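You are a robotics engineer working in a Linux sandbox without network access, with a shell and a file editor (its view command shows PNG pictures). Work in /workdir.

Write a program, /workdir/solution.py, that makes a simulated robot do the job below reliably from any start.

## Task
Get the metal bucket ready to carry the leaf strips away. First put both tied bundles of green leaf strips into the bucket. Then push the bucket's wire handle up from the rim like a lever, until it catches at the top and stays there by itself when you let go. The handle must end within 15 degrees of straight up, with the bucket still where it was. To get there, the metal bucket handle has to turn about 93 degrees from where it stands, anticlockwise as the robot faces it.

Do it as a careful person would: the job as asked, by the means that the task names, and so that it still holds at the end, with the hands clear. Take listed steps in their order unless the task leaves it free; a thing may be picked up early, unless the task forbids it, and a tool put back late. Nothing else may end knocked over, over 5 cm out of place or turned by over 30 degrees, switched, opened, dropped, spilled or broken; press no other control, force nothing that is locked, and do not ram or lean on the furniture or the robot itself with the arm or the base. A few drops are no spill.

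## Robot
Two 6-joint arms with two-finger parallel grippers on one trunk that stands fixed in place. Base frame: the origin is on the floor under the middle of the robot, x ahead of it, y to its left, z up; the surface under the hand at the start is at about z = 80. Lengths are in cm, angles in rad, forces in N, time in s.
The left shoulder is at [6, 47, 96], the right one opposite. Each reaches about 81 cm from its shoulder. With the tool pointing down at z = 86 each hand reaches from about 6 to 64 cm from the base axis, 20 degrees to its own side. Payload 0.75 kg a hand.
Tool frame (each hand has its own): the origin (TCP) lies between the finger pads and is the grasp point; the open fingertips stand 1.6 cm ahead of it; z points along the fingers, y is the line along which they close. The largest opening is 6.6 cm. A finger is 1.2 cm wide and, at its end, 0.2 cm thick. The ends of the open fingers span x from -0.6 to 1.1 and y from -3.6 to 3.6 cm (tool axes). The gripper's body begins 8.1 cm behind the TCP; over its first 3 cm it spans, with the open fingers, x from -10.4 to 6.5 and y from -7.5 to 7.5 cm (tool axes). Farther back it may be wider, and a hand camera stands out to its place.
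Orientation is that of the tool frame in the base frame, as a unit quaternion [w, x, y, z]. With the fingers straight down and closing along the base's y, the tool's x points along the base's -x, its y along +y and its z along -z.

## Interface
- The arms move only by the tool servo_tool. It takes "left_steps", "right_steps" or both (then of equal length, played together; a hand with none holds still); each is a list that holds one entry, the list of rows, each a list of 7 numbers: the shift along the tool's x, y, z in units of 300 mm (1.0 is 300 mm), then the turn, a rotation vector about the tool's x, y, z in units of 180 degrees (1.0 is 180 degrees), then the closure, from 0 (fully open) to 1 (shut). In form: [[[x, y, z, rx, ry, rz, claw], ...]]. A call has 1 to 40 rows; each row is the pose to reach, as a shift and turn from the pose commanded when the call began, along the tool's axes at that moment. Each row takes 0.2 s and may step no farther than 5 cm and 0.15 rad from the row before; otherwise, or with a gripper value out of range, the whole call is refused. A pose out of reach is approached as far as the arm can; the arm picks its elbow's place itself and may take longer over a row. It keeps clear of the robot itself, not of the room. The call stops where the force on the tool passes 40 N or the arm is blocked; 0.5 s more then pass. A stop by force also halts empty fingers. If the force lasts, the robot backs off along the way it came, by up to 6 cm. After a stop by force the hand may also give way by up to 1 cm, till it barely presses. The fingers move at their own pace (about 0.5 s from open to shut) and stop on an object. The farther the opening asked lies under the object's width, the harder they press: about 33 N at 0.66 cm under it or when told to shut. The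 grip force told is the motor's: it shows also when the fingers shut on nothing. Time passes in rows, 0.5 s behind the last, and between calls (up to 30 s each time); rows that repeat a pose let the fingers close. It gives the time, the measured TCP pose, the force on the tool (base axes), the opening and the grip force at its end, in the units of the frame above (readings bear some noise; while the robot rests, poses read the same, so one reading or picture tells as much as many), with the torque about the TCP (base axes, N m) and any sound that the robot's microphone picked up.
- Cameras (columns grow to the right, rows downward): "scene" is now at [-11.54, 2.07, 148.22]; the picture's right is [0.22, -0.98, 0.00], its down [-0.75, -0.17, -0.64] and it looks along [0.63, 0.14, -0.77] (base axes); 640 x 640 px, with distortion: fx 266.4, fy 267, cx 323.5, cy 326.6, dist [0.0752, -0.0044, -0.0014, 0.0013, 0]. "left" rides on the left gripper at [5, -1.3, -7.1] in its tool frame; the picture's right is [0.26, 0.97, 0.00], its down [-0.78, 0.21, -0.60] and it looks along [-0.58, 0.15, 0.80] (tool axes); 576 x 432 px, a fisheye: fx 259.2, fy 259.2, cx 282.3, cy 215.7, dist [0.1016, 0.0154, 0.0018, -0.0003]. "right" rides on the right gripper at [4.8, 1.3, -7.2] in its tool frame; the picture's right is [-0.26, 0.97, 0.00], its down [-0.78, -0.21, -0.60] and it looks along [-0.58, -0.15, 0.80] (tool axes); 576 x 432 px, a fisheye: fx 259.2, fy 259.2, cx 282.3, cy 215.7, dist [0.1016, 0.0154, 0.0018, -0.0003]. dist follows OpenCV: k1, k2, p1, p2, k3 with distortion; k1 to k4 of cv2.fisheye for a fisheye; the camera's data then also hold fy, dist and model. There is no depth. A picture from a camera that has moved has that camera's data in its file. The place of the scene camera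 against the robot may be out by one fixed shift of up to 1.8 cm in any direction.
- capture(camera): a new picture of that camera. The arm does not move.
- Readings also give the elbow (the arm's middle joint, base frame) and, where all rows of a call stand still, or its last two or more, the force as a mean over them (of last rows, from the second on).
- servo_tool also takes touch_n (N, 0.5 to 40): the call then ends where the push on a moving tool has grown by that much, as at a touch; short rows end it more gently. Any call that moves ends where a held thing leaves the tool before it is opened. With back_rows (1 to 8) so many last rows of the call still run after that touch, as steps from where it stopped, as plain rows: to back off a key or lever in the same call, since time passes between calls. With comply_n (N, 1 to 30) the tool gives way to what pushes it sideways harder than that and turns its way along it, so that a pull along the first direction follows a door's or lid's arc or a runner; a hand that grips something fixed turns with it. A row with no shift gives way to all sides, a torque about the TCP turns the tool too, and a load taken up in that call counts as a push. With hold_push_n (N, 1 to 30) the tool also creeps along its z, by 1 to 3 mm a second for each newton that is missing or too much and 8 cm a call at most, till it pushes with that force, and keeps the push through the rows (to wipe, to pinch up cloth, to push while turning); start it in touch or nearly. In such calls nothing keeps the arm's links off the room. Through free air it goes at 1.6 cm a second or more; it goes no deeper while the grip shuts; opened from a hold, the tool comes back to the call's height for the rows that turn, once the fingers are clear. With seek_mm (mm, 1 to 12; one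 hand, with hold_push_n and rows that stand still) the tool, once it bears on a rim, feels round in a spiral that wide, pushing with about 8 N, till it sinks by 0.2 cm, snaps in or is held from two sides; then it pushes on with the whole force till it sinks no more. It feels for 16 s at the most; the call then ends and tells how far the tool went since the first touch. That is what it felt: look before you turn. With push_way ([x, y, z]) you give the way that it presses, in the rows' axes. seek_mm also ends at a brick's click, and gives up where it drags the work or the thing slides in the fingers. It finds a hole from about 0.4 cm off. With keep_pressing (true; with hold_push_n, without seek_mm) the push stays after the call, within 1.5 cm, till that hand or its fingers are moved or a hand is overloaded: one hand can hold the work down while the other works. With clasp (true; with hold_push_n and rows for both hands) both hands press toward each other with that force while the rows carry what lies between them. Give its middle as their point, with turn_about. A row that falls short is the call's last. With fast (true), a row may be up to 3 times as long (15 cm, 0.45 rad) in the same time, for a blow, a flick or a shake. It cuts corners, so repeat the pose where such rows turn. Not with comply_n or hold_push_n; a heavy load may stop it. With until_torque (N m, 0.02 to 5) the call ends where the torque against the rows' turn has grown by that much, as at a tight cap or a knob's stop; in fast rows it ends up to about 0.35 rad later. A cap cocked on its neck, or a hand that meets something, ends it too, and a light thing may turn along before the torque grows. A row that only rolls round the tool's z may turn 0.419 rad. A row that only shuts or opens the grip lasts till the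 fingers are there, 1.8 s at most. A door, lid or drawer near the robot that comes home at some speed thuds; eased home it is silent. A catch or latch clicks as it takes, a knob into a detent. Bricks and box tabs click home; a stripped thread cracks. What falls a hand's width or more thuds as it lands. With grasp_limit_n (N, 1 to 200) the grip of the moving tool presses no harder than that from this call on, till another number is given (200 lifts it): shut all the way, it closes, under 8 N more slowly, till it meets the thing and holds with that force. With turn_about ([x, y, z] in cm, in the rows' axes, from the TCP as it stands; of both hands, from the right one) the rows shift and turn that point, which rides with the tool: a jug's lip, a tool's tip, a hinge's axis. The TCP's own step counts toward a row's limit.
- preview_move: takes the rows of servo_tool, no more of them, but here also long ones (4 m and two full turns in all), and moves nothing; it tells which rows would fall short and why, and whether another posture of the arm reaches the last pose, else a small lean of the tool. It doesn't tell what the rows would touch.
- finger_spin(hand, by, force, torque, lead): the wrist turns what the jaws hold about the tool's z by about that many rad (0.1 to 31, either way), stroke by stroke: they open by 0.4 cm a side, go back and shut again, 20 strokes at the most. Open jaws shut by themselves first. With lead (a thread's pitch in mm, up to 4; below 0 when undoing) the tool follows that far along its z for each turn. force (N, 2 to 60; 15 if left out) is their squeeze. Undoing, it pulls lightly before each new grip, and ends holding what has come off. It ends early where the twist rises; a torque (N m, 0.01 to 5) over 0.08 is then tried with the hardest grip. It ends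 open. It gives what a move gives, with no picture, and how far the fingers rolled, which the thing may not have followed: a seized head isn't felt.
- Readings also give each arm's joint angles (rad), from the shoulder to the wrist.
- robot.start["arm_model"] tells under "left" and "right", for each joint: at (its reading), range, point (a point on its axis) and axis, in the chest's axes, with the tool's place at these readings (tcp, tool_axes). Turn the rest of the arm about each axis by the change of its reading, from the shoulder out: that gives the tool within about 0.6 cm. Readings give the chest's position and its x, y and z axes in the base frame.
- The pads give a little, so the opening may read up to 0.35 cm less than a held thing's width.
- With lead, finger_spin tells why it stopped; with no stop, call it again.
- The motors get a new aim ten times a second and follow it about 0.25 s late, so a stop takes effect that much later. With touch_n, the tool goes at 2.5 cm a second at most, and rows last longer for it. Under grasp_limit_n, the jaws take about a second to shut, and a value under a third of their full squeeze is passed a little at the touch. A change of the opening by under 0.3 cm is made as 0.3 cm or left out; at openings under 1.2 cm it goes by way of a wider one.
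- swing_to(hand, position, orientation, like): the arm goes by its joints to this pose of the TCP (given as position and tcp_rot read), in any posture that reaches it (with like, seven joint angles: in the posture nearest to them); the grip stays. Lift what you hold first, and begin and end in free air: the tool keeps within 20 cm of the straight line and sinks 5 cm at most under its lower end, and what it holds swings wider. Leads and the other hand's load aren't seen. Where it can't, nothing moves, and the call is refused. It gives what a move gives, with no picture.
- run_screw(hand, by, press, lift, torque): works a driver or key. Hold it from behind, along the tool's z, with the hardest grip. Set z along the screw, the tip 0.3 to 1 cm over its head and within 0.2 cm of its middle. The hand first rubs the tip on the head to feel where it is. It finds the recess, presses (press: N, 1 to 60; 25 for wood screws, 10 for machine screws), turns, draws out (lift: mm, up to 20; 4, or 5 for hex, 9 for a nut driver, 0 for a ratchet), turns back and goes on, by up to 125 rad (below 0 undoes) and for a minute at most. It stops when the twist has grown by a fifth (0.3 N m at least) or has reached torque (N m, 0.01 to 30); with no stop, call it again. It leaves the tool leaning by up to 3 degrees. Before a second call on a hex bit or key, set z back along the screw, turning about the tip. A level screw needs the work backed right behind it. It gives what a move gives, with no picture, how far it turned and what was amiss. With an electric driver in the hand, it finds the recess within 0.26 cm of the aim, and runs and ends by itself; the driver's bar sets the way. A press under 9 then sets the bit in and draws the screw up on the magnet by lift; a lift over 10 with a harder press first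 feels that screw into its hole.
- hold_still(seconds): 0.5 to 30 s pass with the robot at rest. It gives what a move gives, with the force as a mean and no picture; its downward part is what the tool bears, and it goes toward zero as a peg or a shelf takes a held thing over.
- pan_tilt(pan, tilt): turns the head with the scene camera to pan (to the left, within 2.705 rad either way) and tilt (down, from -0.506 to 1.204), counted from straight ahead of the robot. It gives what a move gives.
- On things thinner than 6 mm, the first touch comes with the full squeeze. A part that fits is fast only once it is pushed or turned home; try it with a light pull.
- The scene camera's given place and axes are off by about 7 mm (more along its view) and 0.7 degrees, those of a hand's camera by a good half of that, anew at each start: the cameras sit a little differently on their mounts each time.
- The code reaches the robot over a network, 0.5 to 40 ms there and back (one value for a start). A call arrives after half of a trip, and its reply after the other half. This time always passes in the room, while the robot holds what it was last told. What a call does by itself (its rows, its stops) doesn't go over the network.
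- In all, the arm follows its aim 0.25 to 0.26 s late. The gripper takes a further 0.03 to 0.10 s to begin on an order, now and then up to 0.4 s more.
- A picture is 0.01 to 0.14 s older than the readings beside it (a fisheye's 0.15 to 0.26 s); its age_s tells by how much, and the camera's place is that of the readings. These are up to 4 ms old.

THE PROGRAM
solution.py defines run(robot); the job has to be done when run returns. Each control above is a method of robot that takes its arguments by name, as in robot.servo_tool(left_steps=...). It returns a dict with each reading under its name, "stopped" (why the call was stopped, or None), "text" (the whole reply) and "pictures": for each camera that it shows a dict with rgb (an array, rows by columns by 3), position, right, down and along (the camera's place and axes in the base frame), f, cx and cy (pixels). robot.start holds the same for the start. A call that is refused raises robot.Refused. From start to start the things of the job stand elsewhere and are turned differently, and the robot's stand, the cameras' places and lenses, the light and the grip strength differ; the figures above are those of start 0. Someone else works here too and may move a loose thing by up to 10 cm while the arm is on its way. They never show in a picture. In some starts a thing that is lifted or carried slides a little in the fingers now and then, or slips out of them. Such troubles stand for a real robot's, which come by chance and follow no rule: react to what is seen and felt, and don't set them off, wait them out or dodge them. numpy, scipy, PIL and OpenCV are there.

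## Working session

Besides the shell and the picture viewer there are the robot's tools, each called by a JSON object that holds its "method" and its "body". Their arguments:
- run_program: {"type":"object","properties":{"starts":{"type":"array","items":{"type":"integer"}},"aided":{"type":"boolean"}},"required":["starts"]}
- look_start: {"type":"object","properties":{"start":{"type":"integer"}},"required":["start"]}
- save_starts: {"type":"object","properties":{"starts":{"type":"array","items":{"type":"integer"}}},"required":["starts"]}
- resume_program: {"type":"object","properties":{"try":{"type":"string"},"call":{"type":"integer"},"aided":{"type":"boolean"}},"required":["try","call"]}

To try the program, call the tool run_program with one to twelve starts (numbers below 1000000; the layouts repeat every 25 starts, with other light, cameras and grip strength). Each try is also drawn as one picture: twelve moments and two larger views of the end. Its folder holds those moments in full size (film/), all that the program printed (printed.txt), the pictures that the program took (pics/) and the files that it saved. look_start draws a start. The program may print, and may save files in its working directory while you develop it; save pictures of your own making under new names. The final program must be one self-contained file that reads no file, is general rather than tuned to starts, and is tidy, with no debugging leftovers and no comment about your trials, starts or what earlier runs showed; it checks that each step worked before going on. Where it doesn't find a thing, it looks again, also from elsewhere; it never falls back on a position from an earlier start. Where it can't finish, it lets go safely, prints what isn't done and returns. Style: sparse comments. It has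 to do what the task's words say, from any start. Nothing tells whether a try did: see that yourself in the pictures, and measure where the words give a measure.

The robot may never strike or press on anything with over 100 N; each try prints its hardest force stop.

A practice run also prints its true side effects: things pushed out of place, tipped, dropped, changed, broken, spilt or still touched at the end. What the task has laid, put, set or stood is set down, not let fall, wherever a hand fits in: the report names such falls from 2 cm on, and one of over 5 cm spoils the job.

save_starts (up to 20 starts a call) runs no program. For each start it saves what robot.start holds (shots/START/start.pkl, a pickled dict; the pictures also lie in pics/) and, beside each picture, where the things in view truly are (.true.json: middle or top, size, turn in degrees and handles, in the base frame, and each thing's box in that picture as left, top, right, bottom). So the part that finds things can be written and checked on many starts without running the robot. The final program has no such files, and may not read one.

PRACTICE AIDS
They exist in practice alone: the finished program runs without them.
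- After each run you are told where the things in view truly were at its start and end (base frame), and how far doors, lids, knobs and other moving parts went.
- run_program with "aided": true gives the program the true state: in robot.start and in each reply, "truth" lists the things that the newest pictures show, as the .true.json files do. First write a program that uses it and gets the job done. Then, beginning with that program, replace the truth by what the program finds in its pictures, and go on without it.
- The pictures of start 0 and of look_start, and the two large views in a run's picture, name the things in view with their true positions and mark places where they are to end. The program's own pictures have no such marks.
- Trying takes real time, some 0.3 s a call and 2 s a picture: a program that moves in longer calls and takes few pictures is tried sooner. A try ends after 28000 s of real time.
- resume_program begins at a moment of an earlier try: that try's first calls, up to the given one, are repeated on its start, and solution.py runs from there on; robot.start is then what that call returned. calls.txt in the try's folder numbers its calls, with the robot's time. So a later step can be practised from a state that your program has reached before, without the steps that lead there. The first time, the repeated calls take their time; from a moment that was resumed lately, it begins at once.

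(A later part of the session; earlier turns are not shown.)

```bash
cd /workdir && ls && cat build.sh && wc -l src/* && cat src/a_geo.py src/b_vision.py
```

```text
__pycache__
arm0.py
build.sh
camerr.py
col.py
depth.py
dev.py
exp.py
fake.py
feas.py
fing.py
jerr.py
kin.py
mont.py
ov.py
pics
runs
shots
show.py
solution.py
src
start0
summ.py
t1.py
t2.py
t3.py
t4.py
t5.py
t6.py
t7.py
tab.py
tr.py
v
#!/bin/bash
cd /workdir
if [ "$1" = final ]; then cat src/a_geo.py src/b_vision.py src/c_find.py src/d_arm.py src/e_task.py | grep -v '# DEV$' > solution.py
else cat src/a_geo.py src/b_vision.py src/c_find.py src/d_arm.py src/e_task.py src/z_dev.py > solution.py; fi
python -m py_compile solution.py; wc -l solution.py
  174 src/a_geo.py
  176 src/b_vision.py
  106 src/b_vision_old.py
  102 src/c_find.py
  233 src/d_arm.py
  374 src/e_task.py
   76 src/x_exp.py
   36 src/y_exp.py
   33 src/z_dev.py
 1310 total
"""Lay two leaf bundles in the bucket, then push the bucket's wire handle upright.

Lengths are in cm and angles in rad. A pose is (position, 3x3 axes) in the base frame.
"""
import itertools

import cv2
import numpy as np
from scipy import ndimage
from scipy.optimize import least_squares
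from scipy.spatial.transform import Rotation

DEG = np.pi / 180
UP = np.array([0.0, 0.0, 1.0])

BENCH_Z = 80.0
BUNDLE = np.array([16.0, 3.6, 2.6])
LEAFY = np.array([0.99, 0.92, 0.95])
FLOOR_Z, FOOT_R = BENCH_Z + 0.4, 10.0
RIM_Z, RIM_R, LIP = BENCH_Z + 26.0, 13.8, 0.3
HINGE_Z, HANDLE_R, WIRE = BENCH_Z + 24.0, 14.6, 0.25
HANDLE_REST = 93 * DEG

SHOULDER = {"left": np.array([6.0, 47.0, 96.0]), "right": np.array([6.0, -47.0, 96.0])}
JOINT_SIGN = {"left": np.array([-1, 1, 1, -1, 1, -1]), "right": np.ones(6)}
UPPER_ARM, FOREARM, HAND = np.array([5.955, 0.0, 30.0]), 30.0, 19.97
# Narrower than the joints' ranges: a straight elbow or wrist is singular.
JOINT_LOW = np.array([-2.6, -1.6, 0.42, -2.9, 0.3, -2.95])
JOINT_HIGH = np.array([2.6, 1.17, 2.85, 2.9, 2.12, 2.95])
FULL_OPEN, TIP, FINGER_TOP, FINGER_SLOPE = 6.6, 1.6, 0.85, 0.21
DECK_X, DECK_Z, MOUNT_R, MOUNT_Z = 18.0, 84.0, 8.0, 102.0

GRIP_FORCE, RELEASE_OPENING = 30, 5.4
END_GRASP, GRASP_RISE, HOVER = 6.0, 0.85, 7.0


# ---------------------------------------------------------------- geometry

def turn(axis, angle):
    """Rotation matrices about the x, y or z axis (0, 1, 2), for any array of angles."""
    angle = np.asarray(angle, float)
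    i, j = (axis + 1) % 3, (axis + 2) % 3
    m = np.zeros(angle.shape + (3, 3))
    m[..., axis, axis] = 1
    m[..., i, i] = m[..., j, j] = np.cos(angle)
    m[..., j, i] = np.sin(angle)
    m[..., i, j] = -m[..., j, i]
    return m


def from_vec(vector):
    return Rotation.from_rotvec(vector).as_matrix()


def to_vec(matrix):
    return Rotation.from_matrix(matrix).as_rotvec()


def norm(v):
    return np.linalg.norm(v, axis=-1)


def dot(a, b):
    return (a * b).sum(-1)


def unit(v):
    return v / norm(v)[..., None]


def heading(angle):
    return turn(2, angle)[..., 0]


def bearing(v):
    return np.arctan2(v[..., 1], v[..., 0])


def grid(*axes):
    return [a.ravel() for a in np.meshgrid(*axes, indexing="ij")]


def placed(pose, points):
    return pose[0][..., None, :] + points @ np.swapaxes(pose[1], -1, -2)


def joined(outer, inner):
    return outer[0] + dot(outer[1], inner[0][..., None, :]), outer[1] @ inner[1]


def tool_axes(azimuth, pitch, roll=0.0):
    """The fingers point down, then swing up by pitch toward the azimuth."""
    return turn(2, azimuth) @ turn(1, np.pi - pitch) @ turn(2, roll)


def links(side, q):
    q = np.moveaxis(q, -1, 0)
    upper = turn(2, q[0]) @ turn(1, q[1])
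    fore = upper @ turn(1, q[2])
    rolled = fore @ turn(2, q[3])
    bent = rolled @ turn(1, q[4])
    tool = bent @ turn(2, q[5])
    wrist = SHOULDER[side] + upper @ UPPER_ARM + FOREARM * fore[..., 2]
    return {"fore": (wrist, fore), "rolled": (wrist, rolled), "bent": (wrist, bent),
            "tool": (wrist + HAND * tool[..., 2], tool)}


def joints(side, p, axes):
    wrist = p - HAND * axes[..., 2] - SHOULDER[side]
    upper, crook = norm(UPPER_ARM), np.arctan2(UPPER_ARM[0], UPPER_ARM[2])
    cos = np.clip((norm(wrist) ** 2 - upper ** 2 - FOREARM ** 2) / (2 * upper * FOREARM), -1, 1)
    bend = np.arccos(cos)
    lean = (np.arctan2(norm(wrist[..., :2]), wrist[..., 2])
            - np.arctan2(FOREARM * np.sin(bend), upper + FOREARM * cos))
    m = np.swapaxes(turn(2, bearing(wrist)) @ turn(1, lean + bend), -1, -2) @ axes
    return np.stack([bearing(wrist), lean - crook, bend + crook, bearing(m[..., 2]),
                     np.arccos(np.clip(m[..., 2, 2], -1, 1)),
                     np.arctan2(m[..., 2, 1], -m[..., 2, 0])], -1)


def joint_room(q):
    return np.minimum(q - JOINT_LOW, JOINT_HIGH - q).min(-1)


def box_edges(*spans):
    ticks = [np.linspace(a, b, int(np.ceil((b - a) / 2.5)) + 1) for a, b in spans]
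    points = np.array(list(itertools.product(*ticks)))
    return points[sum(np.isin(points[:, i], spans[i]) for i in range(3)) >= 2]


LINK_SHAPES = {
    "fore": box_edges((-1.5, 1.5), (-1.5, 1.5), (-25, -10)),
    "rolled": np.vstack([box_edges((-1.9, 1.9), (-2.7, 2.7), (-5, 1.5)),
                         box_edges((-1.9, 1.9), (-4.8, 1.7), (-10, -5))]),
    "bent": box_edges((-3.6, 3.6), (-2.8, 2.8), (2, 6)),
    "tool": np.vstack([box_edges((-3.2, 2.8), (-7.5, 7.5), (-10.1, -8.1)),
                       box_edges((-10.4, -6.4), (-2.2, 2.2), (-13.4, -9.4)),
                       box_edges((4.5, 6.5), (-2.3, 2.3), (-8.4, -6.4))]),
}
BUNDLE_SHAPE = box_edges(*[(-s / 2, s / 2) for s in BUNDLE])
NOTHING = np.zeros((0, 3))


def finger_shape(opening):
    back, rim, outer, side = grid(np.linspace(0, 1, 4), [-1, 1], [0, 1], [-1, 1])
    return np.c_[0.25 - 0.4 * back + rim * (0.7 + 2.2 * back),
                 side * (opening / 2 + outer * (0.3 + 2.8 * back)), TIP - 6.8 * back]


def ring(radius, z, count=90):
    return radius * heading(np.linspace(0, 2 * np.pi, count, endpoint=False)) + z * UP


def handle_arc(along):
    """Points of the upright handle, from the hinge's middle; along is 0 at its crown."""
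    return HANDLE_R * turn(1, along)[..., 2]


def lying_pose(bundle):
    """The pose of a bundle on the bench, from its x, y and heading."""
    return bundle * [1, 1, 0] + (BENCH_Z + BUNDLE[2] / 2) * UP, turn(2, bundle[..., 2])


def held_pose(hold):
    """A bundle's pose in the tool. A hold is the TCP's x and z in the bundle and the tool's tilt."""
    axes = turn(1, np.pi - hold[..., 2])
    return -hold[..., :1] * axes[..., 0] - hold[..., 1:2] * axes[..., 2], axes


def grasp_pose(bundle, hold, lean=0.0):
    middle, axes = lying_pose(bundle)
    offset, in_tool = held_pose(hold)
    tool = axes @ turn(0, lean) @ np.swapaxes(in_tool, -1, -2)
    return middle - dot(tool, offset[..., None, :]), tool


# ---------------------------------------------------------------- pictures

GREEN, GREY, LIGHT = np.eye(3)


def sample(image, pixels):
    flat = pixels.reshape(-1, 2).astype(np.float32)
    padded = np.pad(flat, ((0, -len(flat) % 256), (0, 0))).reshape(-1, 256, 2)
    values = cv2.remap(image, padded, None, cv2.INTER_LINEAR).reshape((-1,) + image.shape[2:])
    return values[:len(flat)].reshape(pixels.shape[:-1] + image.shape[2:])


def breed(tries, scores, rng, count):
    """The best tries, best first, and new ones scattered as these are."""
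    elite = tries[np.argsort(-scores)[:count // 8]]
    a, b, c = elite[rng.integers(len(elite), size=(3, count))]
    return np.vstack([elite, a + 0.7 * (b - c)])


class View:
    """A picture with its camera, and maps of how green, grey and light it is beside the bench."""

    def __init__(self, picture, wood=None):
        self.lens = picture
        self.eye = np.array(picture["position"], float)
        self.axes = Rotation.from_matrix(
            np.array([picture[k] for k in ("right", "down", "along")]).T).as_matrix()
        rgb = cv2.GaussianBlur(np.asarray(picture["rgb"], np.float32), (0, 0), 0.8)
        r, g, b = np.moveaxis(np.log(rgb + 10), -1, 0)
        self.shown = (rgb.max(-1) > 6).astype(np.float32)
        self.wood = self.bench_tint(g - r, b - g) if wood is None else wood
        u, v = g - r - self.wood[0], b - g - self.wood[1]
        self.maps = np.dstack([np.clip(np.minimum(2.4 * u - 1.7 * v, 4.5 * u), 0, 1),
                               np.clip(2.0 * u + 2.7 * v, 0, 1),
                               np.log(rgb.mean(-1) + 40)]).astype(np.float32)

    def bench_tint(self, u, v):
        pixels = self.project(np.stack(grid(range(32, 50), range(-60, 61), BENCH_Z), -1))
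        pixels = pixels[sample(self.shown, pixels) > 0.5]
        u, v = sample(u, pixels), sample(v, pixels)
        brown = u < np.percentile(u, 15) + 0.06
        return np.median(u[brown]), np.median(v[brown])

    def project(self, points):
        x, y, z = np.moveaxis((points - self.eye) @ self.axes, -1, 0)
        lens = self.lens
        k = lens.get("dist", np.zeros(5))
        if lens.get("model") == "fisheye":
            r = np.hypot(x, y) + 1e-9
            t = np.arctan2(r, z)
            scale = t * np.polyval([k[3], k[2], k[1], k[0], 1], t * t) / r
            x, y = x * scale, y * scale
        else:
            z = np.maximum(z, 0.4 * np.hypot(x, y))
            x, y = x / z, y / z
            r = x * x + y * y
            scale = np.polyval([k[4], k[1], k[0], 1], r)
            x, y = (x * scale + 2 * k[2] * x * y + k[3] * (r + 2 * x * x),
                    y * scale + 2 * k[3] * x * y + k[2] * (r + 2 * y * y))
        return np.stack([lens["f"] * x + lens["cx"], lens.get("fy", lens["f"]) * y + lens["cy"]], -1)

    def cover(self, points, margin=2):
        """Leave out what a convex body with these points hides."""
        hull = cv2.convexHull(np.rint(self.project(points)).astype(np.int32))
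        cv2.fillConvexPoly(self.shown, hull, 0)
        cv2.polylines(self.shown, [hull], True, 0, 2 * margin)

    def outline_at(self, outline_from, pose):
        """A model's outline as seen from here: points, outward normals in the picture, mixes."""
        points, tangents, outward, mixes = np.moveaxis(
            outline_from((self.eye - pose[0]) @ pose[1]), 1, 0)
        pixels, ahead, beside = (self.project(placed(pose, points + 0.02 * step))
                                 for step in (0, tangents, outward))
        normals = unit(ahead - pixels)[:, ::-1] * [-1, 1]
        return points, normals * np.sign(dot(normals, beside - pixels))[:, None], mixes

    def contrast(self, pixels, normals, mixes, width):
        falls = []
        for step in (width * normals, 0.4 * width * normals):
            inner, outer = pixels - step, pixels + step
            fall = dot(sample(self.maps, inner) - sample(self.maps, outer), mixes).clip(-0.8, 0.8)
            falls.append(fall * sample(self.shown, inner) * sample(self.shown, outer))
        return np.mean(falls, (0, -1))

    def fit(self, outline_from, pose_of, mean, spread, widest, finest=3):
        """Find a model's parameters near mean, by its outline's contrast from coarse to fine.

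        Returns them with the share of the visible outline that lies on an edge.
        """
        mean, spread = np.broadcast_arrays(np.asarray(mean, float), np.asarray(spread, float))
        rng = np.random.default_rng(0)
        best, tries = mean, mean + 1.3 * spread * rng.normal(size=(2000, len(mean)))
        for width in np.geomspace(widest, finest, 8):
            points, normals, mixes = self.outline_at(outline_from, pose_of(best))
            scores = self.contrast(self.project(placed(pose_of(tries), points)), normals, mixes, width)
            tries = breed(tries, scores - 0.003 * norm((tries - mean) / spread) ** 2, rng, 500)
            best = tries[0]
        for reach in (finest + 2, finest, finest):
            best, share = self.snap(outline_from, pose_of, best, mean, spread, reach)
        return best, share

    def snap(self, outline_from, pose_of, x, mean, spread, reach):
        points, normals, mixes = self.outline_at(outline_from, pose_of(x))
        pixels = self.project(placed(pose_of(x), points))
        offsets = np.arange(-reach - 2, reach + 2.1, 0.5)
        probes = pixels[:, None] + offsets[:, None] * normals[:, None]
        values = dot(sample(self.maps, probes), mixes[:, None])
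        shown = sample(self.shown, probes).min(1) > 0.99
        fall = sum(values[:, k:k - 8] - np.roll(values, k, 1)[:, 8:] for k in range(3)) / 3
        offsets = offsets[4:-4]
        nearest = offsets[(fall * (1 - 0.4 * (offsets / reach) ** 2)).argmax(1)]
        found = shown & (fall.max(1) > 0.15) & (abs(nearest) < reach)
        if found.sum() < 10:
            return x, 0.0
        targets = (pixels + nearest[:, None] * normals)[found]
        points, normals = points[found], normals[found]

        def misses(y):
            return dot(self.project(placed(pose_of(y), points)) - targets, normals)

        def residuals(y):
            miss = misses(y)
            return np.r_[miss / np.sqrt(1 + abs(miss) / (0.2 * reach)) / 3, (y - mean) / spread]

        x = least_squares(residuals, x, x_scale=spread, max_nfev=15).x
        self.debug = (points, normals, targets, pose_of(x))  # DEV
        return x, (abs(misses(x)) < 0.6 * reach).sum() / shown.sum()


# An outline holds, for each of its points: the point, the tangent, the outward direction
# and the mix of maps that falls in that direction.

def edge(points, tangents, outward, mix):
    return np.stack(np.broadcast_arrays(points, tangents, outward, mix), 1)


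def straight(a, b, count, outward, mix):
    return edge(a + (b - a) * np.linspace(0.1, 0.9, count)[:, None], unit(b - a), outward, mix)


def finger_outline(opening):
    corners = np.array([[1.42, 1.5, -3], [0.79, 0.27, 0], [0.79, 0, 0], [-0.15, 0, 0], [-1.26, 0.3, -3]])
    sides = [(0, 15, [1, 0, 0]), (2, 8, [0, 0, 1]), (3, 15, [-1, 0, 0])]
    fingers = [(corners + [0, opening / 2, TIP]) * [1, sign, 1] for sign in (1, -1)]
    return np.vstack([straight(c[i], c[i + 1], count, outward, GREY - LIGHT)
                      for c in fingers for i, count, outward in sides])


def bundle_outline(eye):
    half, parts = np.diag(BUNDLE / 2), []
    for k, a, b in itertools.product(range(3), (1, -1), (1, -1)):
        faces = np.array([a * half[k - 1], b * half[k - 2]])
        if np.prod(dot(eye - faces, faces)) < 0:
            middle = faces.sum(0)
            parts.append(straight(middle - half[k], middle + half[k], int(BUNDLE[k] + 5),
                                  middle, GREEN))
    return np.vstack(parts)


def lip_outline(eye):
    """The near lip is bright against the inside, the far lip grey against the room."""
    radial = ring(1, 0)
    near = (radial @ eye > RIM_R)[:, None]
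    return edge((RIM_R - LIP * near) * radial + RIM_Z * UP, np.cross(UP, radial), radial,
                np.where(near, -LIGHT, GREY))


def wire_outline(eye, angle):
    along, axes = np.linspace(-70, 70, 41) * DEG, turn(0, angle)
    points = placed((HINGE_Z * UP, axes), handle_arc(along))
    tangents = unit(handle_arc(along + np.pi / 2)) @ axes.T
    side = unit(np.cross(points - eye, tangents))
    return np.vstack([edge(points + WIRE * s, tangents, s, 0.5 * (GREY + LIGHT))
                      for s in (side, -side)])
```

```bash
cd /workdir && cat src/c_find.py src/d_arm.py
```

```text
# ---------------------------------------------------------------- finding things

CELL = 0.5
CELLS = np.stack(np.meshgrid(np.arange(10, 85, CELL), np.arange(-45, 95, CELL), indexing="ij"), -1)


def from_above(view, z):
    """The view's green, grey and light maps and what it shows, on the level z."""
    pixels = view.project(np.dstack([CELLS, np.full(CELLS.shape[:2], z)]))
    return *np.moveaxis(sample(view.maps, pixels), -1, 0), sample(view.shown, pixels)


def find_bucket(view):
    """The bucket's x and y and how much higher than the bench it seems to stand, or None."""
    _, grey, _, shown = from_above(view, RIM_Z)
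    x, y = np.mgrid[-36:37, -36:37] * CELL
    r = np.hypot(x, y)
    inner, outer = (r < RIM_R - 0.5) & (r > RIM_R - 5), (r > RIM_R + 0.5) & (r < RIM_R + 4) & (x > -6)
    score = cv2.filter2D(grey * shown, -1, inner / inner.sum() - outer / outer.sum())
    if score.max() < 0.3:
        return None
    guess = np.r_[CELLS.reshape(-1, 2)[score.argmax()], 0]
    place, share = view.fit(lip_outline, lambda x: (x, np.eye(3)), guess, [2.5, 2, 1], 8)
    view.info = (score.max(), share)  # DEV
    return place if share > 0.65 else None


def find_bundles(view, allowed):
    """x, y and heading of the bundles lying in the allowed cells, the clearest first."""
    green, grey, _, shown = from_above(view, BENCH_Z + 0.7 * BUNDLE[2])
    offsets = np.stack(np.mgrid[-24:25, -24:25] * CELL, -1)
    yaws, scores = np.arange(-90, 90, 7.5) * DEG, []
    for yaw in yaws:
        out = (abs(offsets @ turn(2, yaw)[:2, :2]) - BUNDLE[:2] / 2).max(-1)
        inner, outer = (m / m.sum() for m in (out < -0.2, (out > 1.2) & (out < 3)))
        seen = [cv2.filter2D(shown, -1, m) for m in (inner, outer)]
        scores.append(cv2.filter2D(green * shown, -1, inner) / np.maximum(seen[0], 0.6)
                      - cv2.filter2D((green + grey).clip(0, 1) * shown, -1, outer) / np.maximum(seen[1], 0.3)
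                      + 0.1 * (seen[0] - 1))
    score, which = np.max(scores, 0) * allowed, np.argmax(scores, 0)
    bundles = []
    view.info = []  # DEV
    while score.max() > 0.53:
        cell = np.unravel_index(score.argmax(), score.shape)
        view.info.append(score.max())  # DEV
        bundles.append(np.r_[CELLS[cell], yaws[which[cell]]])
        local = abs((CELLS - CELLS[cell]) @ turn(2, bundles[-1][2])[:2, :2])
        score[(local[..., 0] < 13) & (local[..., 1] < 3.4)] = 0
    return bundles


def find_hold(view, tool, before):
    """The hold whose silhouette covers the green best; the bundle may have swung to any tilt."""
    gain = (((view.maps[..., 0] - 0.35) * 5).clip(-1, 1) * view.shown)[::3, ::3].copy()
    rng, spread = np.random.default_rng(0), np.array([1.2, 0.5, 15 * DEG])
    tries = before + spread * rng.normal(size=(1200, 3))
    tries[300:, 2] += rng.uniform(-90 * DEG, 150 * DEG, 900)
    for _ in range(6):
        scores = []
        for pixels in view.project(placed(joined(tool, held_pose(tries)), BUNDLE_SHAPE * LEAFY)):
            mask = np.zeros(gain.shape, np.uint8)
            cv2.fillConvexPoly(mask, cv2.convexHull((pixels * 16 / 3).astype(np.int32)), 1, shift=4)
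            scores.append(gain[mask > 0].sum())
        tries = breed(tries, scores - 25 * np.log1p(((tries - before) / spread) ** 2).sum(1), rng, 240)
    return tries[0]


def find_clutter(view, centre, bundles):
    """For each cell, how far it lies outside what else stands on the bench."""
    green, grey, _, shown = from_above(view, BENCH_Z)
    taken = ((green + grey) * shown > 0.55) & (CELLS[..., 0] > centre[0] - FOOT_R)
    for bundle in bundles:
        local = abs((CELLS - bundle[:2]) @ turn(2, bundle[2])[:2, :2])
        taken &= (local > BUNDLE[:2] / 2 + 3).any(-1)
    taken = ndimage.binary_opening(taken, iterations=3)
    taken = ndimage.binary_fill_holes(ndimage.binary_closing(taken, iterations=6))
    taken[-1] = True
    outside, inside = (ndimage.distance_transform_edt(m) for m in (~taken, taken))
    return (CELL * (outside - inside)).astype(np.float32)


def find_handle(view, centre):
    """The handle's angle from upright, toward the right; its wire shows as a light, grey line."""
    def lines(angles, yaws, along):
        pose = centre + HINGE_Z * UP, turn(2, yaws) @ turn(0, angles)
        pixels, ahead = (view.project(placed(pose, handle_arc(along + d))) for d in (0, 0.01))
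        side = 3 * unit(ahead - pixels)[..., ::-1] * [-1, 1]
        left, middle, right = (sample(view.maps, pixels + k * side) @ (0.5 * GREY + LIGHT)
                               for k in (-1, 0, 1))
        return (middle - np.maximum(left, right)).clip(0, 0.3).mean(-1)

    angles, yaws = grid(np.arange(-65, 65.1, 0.5) * DEG, np.arange(-20, 20.1, 1) * DEG)
    raised = lines(angles, yaws, np.linspace(-70, 40, 45) * DEG)
    view.info = [raised.max(), angles[raised.argmax()] / DEG, yaws[raised.argmax()] / DEG]  # DEV
    if raised.max() > 0.1:
        return angles[raised.argmax()]
    sides, angles = grid([1, -1], HANDLE_REST + np.arange(-3, 5, 0.5) * DEG)
    lying = lines(sides * angles, 0.0, np.linspace(-80, -10, 30) * DEG)
    view.info += [lying[sides > 0].max(), lying[sides < 0].max()]  # DEV
    return sides[lying.argmax()] * HANDLE_REST if lying.max() > 0.08 else None


# ---------------------------------------------------------------- the room and the arms

class Trouble(Exception):
    pass


def crowding(gap):
    return np.exp(2 - gap) + 1e3 * (gap < 0.5)


class Room:
    """What the scene camera shows of the bench."""

    def __init__(self, robot):
        self.robot = robot
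        self.wood = View(robot.start["pictures"]["scene"]).wood
        self.centre = self.clutter = None
        self.bundles, self.handle = [], HANDLE_REST

    def look(self):
        """A new picture, set level with the bench by the bucket that it shows."""
        for head in (None, None, (0.0, 0.8), (0.4, 0.8), (-0.4, 0.8)):
            if head:
                self.robot.pan_tilt(pan=head[0], tilt=head[1])
            view = View(self.robot.capture(camera="scene")["pictures"]["scene"], self.wood)
            place = find_bucket(view)
            if place is not None:
                self.centre = place * [1, 1, 0]
                view.eye -= place[2] * UP
                note("scene", place, view.info)  # DEV
                return view
        raise Trouble("the bucket is not in sight")

    def survey(self):
        view = self.look()
        self.bundles = self.bundles_in(view)
        self.clutter = find_clutter(view, self.centre, self.bundles)

    def bundles_in(self, view, allowed=True):
        if (self.centre + RIM_Z * UP - view.eye) @ view.axes[:, 2] > RIM_R:
            view.cover(self.centre + np.vstack([ring(FOOT_R, BENCH_Z), ring(RIM_R, RIM_Z)]))
        return find_bundles(view, allowed & (norm(CELLS - SHOULDER["left"][:2]) < 68))

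    def bucket_gap(self, points):
        r = norm((points - self.centre)[..., :2]) - FOOT_R
        z = points[..., 2] - BENCH_Z
        dr, dz = RIM_R - 0.4 - FOOT_R, RIM_Z - 0.4 - BENCH_Z
        t = np.clip((r * dr + z * dz) / (dr * dr + dz * dz), 0, 1)
        return np.hypot(r - t * dr, z - t * dz).min(-1) - 0.4

    def gap(self, points):
        """How near these points come to anything but the bare bench."""
        x, z = points[..., 0], points[..., 2]
        cells = (points[..., :2].clip(CELLS[0, 0], CELLS[-1, -1]) - CELLS[0, 0]) / CELL
        away = sample(self.clutter, cells[..., ::-1])
        local = (points - self.centre - HINGE_Z * UP) @ turn(0, self.handle)
        # A tray's lip overhangs its foot, and its plants stand farther in.
        blocks = [(away - 2, z - BENCH_Z - 5.5), (away + 2, z - BENCH_Z - 13),
                  (x - DECK_X, z - DECK_Z),
                  (abs(norm(local[..., ::2]) - HANDLE_R), abs(local[..., 1]), -local[..., 2])]
        blocks += [(norm(points[..., :2] - s[:2]) - MOUNT_R, z - MOUNT_Z) for s in SHOULDER.values()]
        for middle, axes in map(lying_pose, self.bundles):
            blocks.append(np.moveaxis(abs((points - middle) @ axes) - BUNDLE / 2, -1, 0))
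        gaps = [np.sqrt(sum(d.clip(0) ** 2 for d in block).min(-1)) for block in blocks]
        return np.min(gaps + [self.bucket_gap(points)], 0)


class Arm:
    """One arm. Its hand truly lies offset and skew from where it is read; pictures tell how."""

    def __init__(self, robot, room, side):
        self.robot, self.room, self.side = robot, room, side
        self.reading = robot.start
        self.aim = self.read_pose()
        self.home = self.posture()
        self.claw = 0.0
        self.offset, self.skew, self.mount = np.zeros(3), np.eye(3), np.zeros(3)
        self.way = np.zeros(6, int)
        self.lead = np.array([[0, -1.4, 0, 0, 0, 0], [0, 0.2, 0.4, 0, 0, 0]]) * DEG
        self.wood = View(robot.start["pictures"][side]).wood
        self.find_fingers(View(robot.start["pictures"][side]))

    def read_pose(self):
        quaternion = np.roll(self.reading[self.side + "_tcp_rot"], -1)
        return np.array(self.reading[self.side + "_position"]), Rotation.from_quat(quaternion).as_matrix()

    def pose(self):
        p, axes = self.read_pose()
        return p + self.offset, axes @ self.skew

    def posture(self):
        return joints(self.side, *self.read_pose())

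    def solve(self, p, axes):
        return joints(self.side, p - self.offset, axes @ self.skew.T)

    def pose_at(self, q):
        p, axes = links(self.side, q)["tool"]
        return p + self.offset, axes @ self.skew

    def opening(self):
        return self.reading[self.side + "_width"]

    def holds(self):
        return self.claw == 1 and 1.5 < self.opening() < 4.8

    def body(self, q):
        frames = links(self.side, joints(self.side, self.pose_at(q)[0] - self.offset, self.pose_at(q)[1]))
        return self.offset + np.concatenate([placed(frames[k], s) for k, s in LINK_SHAPES.items()], -2)

    def whole(self, q, load=NOTHING, opening=FULL_OPEN):
        front = placed(self.pose_at(q), np.vstack([finger_shape(opening), load]))
        return np.concatenate([self.body(q), front], -2)

    def clearance(self, q, load=NOTHING):
        points = self.whole(q, load)
        gap = np.minimum(self.room.gap(points), points[..., 2].min(-1) - BENCH_Z)
        if len(load):
            dangling = self.pose_at(q)[0][..., None, :] - np.outer(range(0, 15, 2), UP)
            gap = np.minimum(gap, self.room.bucket_gap(dangling))
        return np.where(joint_room(q) > -0.05, gap, 0)

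    def find_fingers(self, view):
        """Learn from the fingers' outline how the camera sits on its mount."""
        p, axes = self.read_pose()
        outline = finger_outline(self.opening())
        shift, share = view.fit(lambda eye: outline, lambda x: (p - x @ axes.T, axes),
                                np.zeros(3), 0.45, 10)
        note(self.side, "mount", shift, share)  # DEV
        if share > 0.6:
            self.mount = shift

    def look(self):
        view = View(self.robot.capture(camera=self.side)["pictures"][self.side], self.wood)
        p, axes = self.read_pose()
        view.eye, view.axes = joined(self.pose(), ((view.eye - p) @ axes + self.mount, axes.T @ view.axes))
        fingers = placed(self.pose(), finger_shape(self.opening()))
        view.cover(fingers[0::2])
        view.cover(fingers[1::2])
        return view

    def align(self, outline_from):
        """Correct the hand's pose by where its camera sees the bucket."""
        view, tcp = self.look(), self.pose()[0]

        def pose_of(x):
            back = from_vec(-x[..., 3:])
            return tcp + dot(back, (self.room.centre - tcp - x[..., :3])[..., None, :]), back

        x, share = view.fit(outline_from, pose_of, np.zeros(6), [1.3, 1.3, 0.8] + [2.5 * DEG] * 3, 24)
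        note(self.side, "align", x[:3], x[3:] / DEG, share, view=view)  # DEV
        if share < 0.5:
            return False
        axes = self.read_pose()[1]
        self.offset = self.offset + x[:3]
        self.skew = axes.T @ from_vec(x[3:]) @ axes @ self.skew
        return True

    def play(self, positions, axes, **options):
        for first in range(0, len(positions), 40):
            p, m = positions[first:first + 40], axes[first:first + 40]
            rows = np.c_[(p - self.aim[0]) @ self.aim[1] / 30, to_vec(self.aim[1].T @ m) / np.pi,
                         np.full(len(p), self.claw)]
            self.reading = self.robot.servo_tool(**{self.side + "_steps": [rows.tolist()]}, **options)
            if self.reading["stopped"] or "out of reach" in self.reading["text"]:
                self.aim = self.read_pose()
                raise Trouble(self.reading["stopped"] or "a pose was out of reach")
            self.aim = p[-1], m[-1]

    def grip(self, claw):
        self.claw = claw
        self.play(np.array([self.aim[0]] * 2), np.array([self.aim[1]] * 2), grasp_limit_n=GRIP_FORCE)

    def follow(self, postures, pace=2.4, learn=True):
        """Go through these postures, leading each joint by what it has been trailing that way."""
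        path = np.vstack([self.posture(), postures])
        fine = np.vstack([path[:1]] + [np.linspace(a, b, 21)[1:] for a, b in zip(path, path[1:])])
        p, axes = links(self.side, fine)["tool"]
        turns = norm(to_vec(np.swapaxes(axes[:-1], 1, 2) @ axes[1:]))
        efforts = [norm(np.diff(p, axis=0)) / pace, turns / 0.1, abs(np.diff(fine, axis=0)).max(1) / 0.15]
        done = np.r_[0, np.cumsum(np.max(efforts, 0) + 1e-9)]
        speeds = np.r_[0.5, np.ones(int(done[-1])), 0.6, 0.3]
        times = np.cumsum(speeds) / speeds.sum() * done[-1]
        rows = np.stack([np.interp(times, done, joint) for joint in fine.T], -1)
        aim = joints(self.side, *self.aim)
        aims = []
        for before, row in zip(np.vstack([path[0], rows]), rows):
            self.way = np.where(abs(row - before) > 5e-4, row > before, self.way)
            goal = row + self.lead[self.way, range(6)]
            p, axes = links(self.side, np.array([aim, goal]))["tool"]
            parts = int(max(norm(p[1] - p[0]) / 4.5, norm(to_vec(axes[0].T @ axes[1])) / 0.135)) + 1
            aims.extend(np.linspace(aim, goal, parts + 1)[1:])
            aim = goal
        self.play(*links(self.side, np.array(aims))["tool"])
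        trace(self, path[-1])  # DEV
        if learn:
            self.lead[self.way, range(6)] += 0.8 * (path[-1] - self.posture()).clip(-DEG, DEG)
            self.lead = self.lead.clip(-3.5 * DEG, 3.5 * DEG)

    def slide(self, p, axes, pace=2.4, within=None):
        """Go straight to a pose, then close in on it till the readings are within that much."""
        start, shares = self.pose(), np.linspace(0, 1, 6)[1:, None]
        self.follow(self.solve(start[0] + shares * (p - start[0]),
                               from_vec(shares * to_vec(axes @ start[1].T)) @ start[1]), pace)
        for _ in range(3 if within else 0):
            if (abs(self.pose()[0] - p) < within).all():
                break
            self.follow(self.solve(p, axes))

    def route(self, goal, load=NOTHING):
        """Postures up to the goal, round about where the direct way is tight."""
        start = self.posture()
        rng = np.random.default_rng(0)
        for count, spread in ((1, 0.0), (120, 0.25), (400, 0.5)):
            vias = (start + goal) / 2 + spread * (rng.normal(size=(count, 6))
                                                  + rng.normal(size=(count, 6)) * (goal - start))
            paths = np.concatenate([np.linspace(start, vias, 14), np.linspace(vias, goal, 14)])
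            gaps = np.array([self.clearance(q, load) for q in paths])
            moved = [norm(self.pose_at(paths)[0] - self.pose_at(q)[0]) for q in (start, goal)]
            needed = np.minimum(gaps[0] + 0.15 * moved[0], gaps[-1] + 0.15 * moved[1]).clip(0, 4.5) - 0.5
            lack = (needed - gaps).clip(0).max(0)
            best = (norm(vias - start) + norm(vias - goal) + 5 * lack).argmin()
            if lack[best] < 0.2:
                break
        note(self.side, "travel", count, "lack", lack[best], "gap", gaps[:, best].min())  # DEV
        if lack[best] > 2 or gaps[-1, 0] < 0.3:
            raise Trouble("there is no clear way for the arm")
        return np.delete(paths[:, best], [0, 14], 0)

    def travel(self, goal, load=NOTHING):
        self.follow(self.route(goal, load))
```

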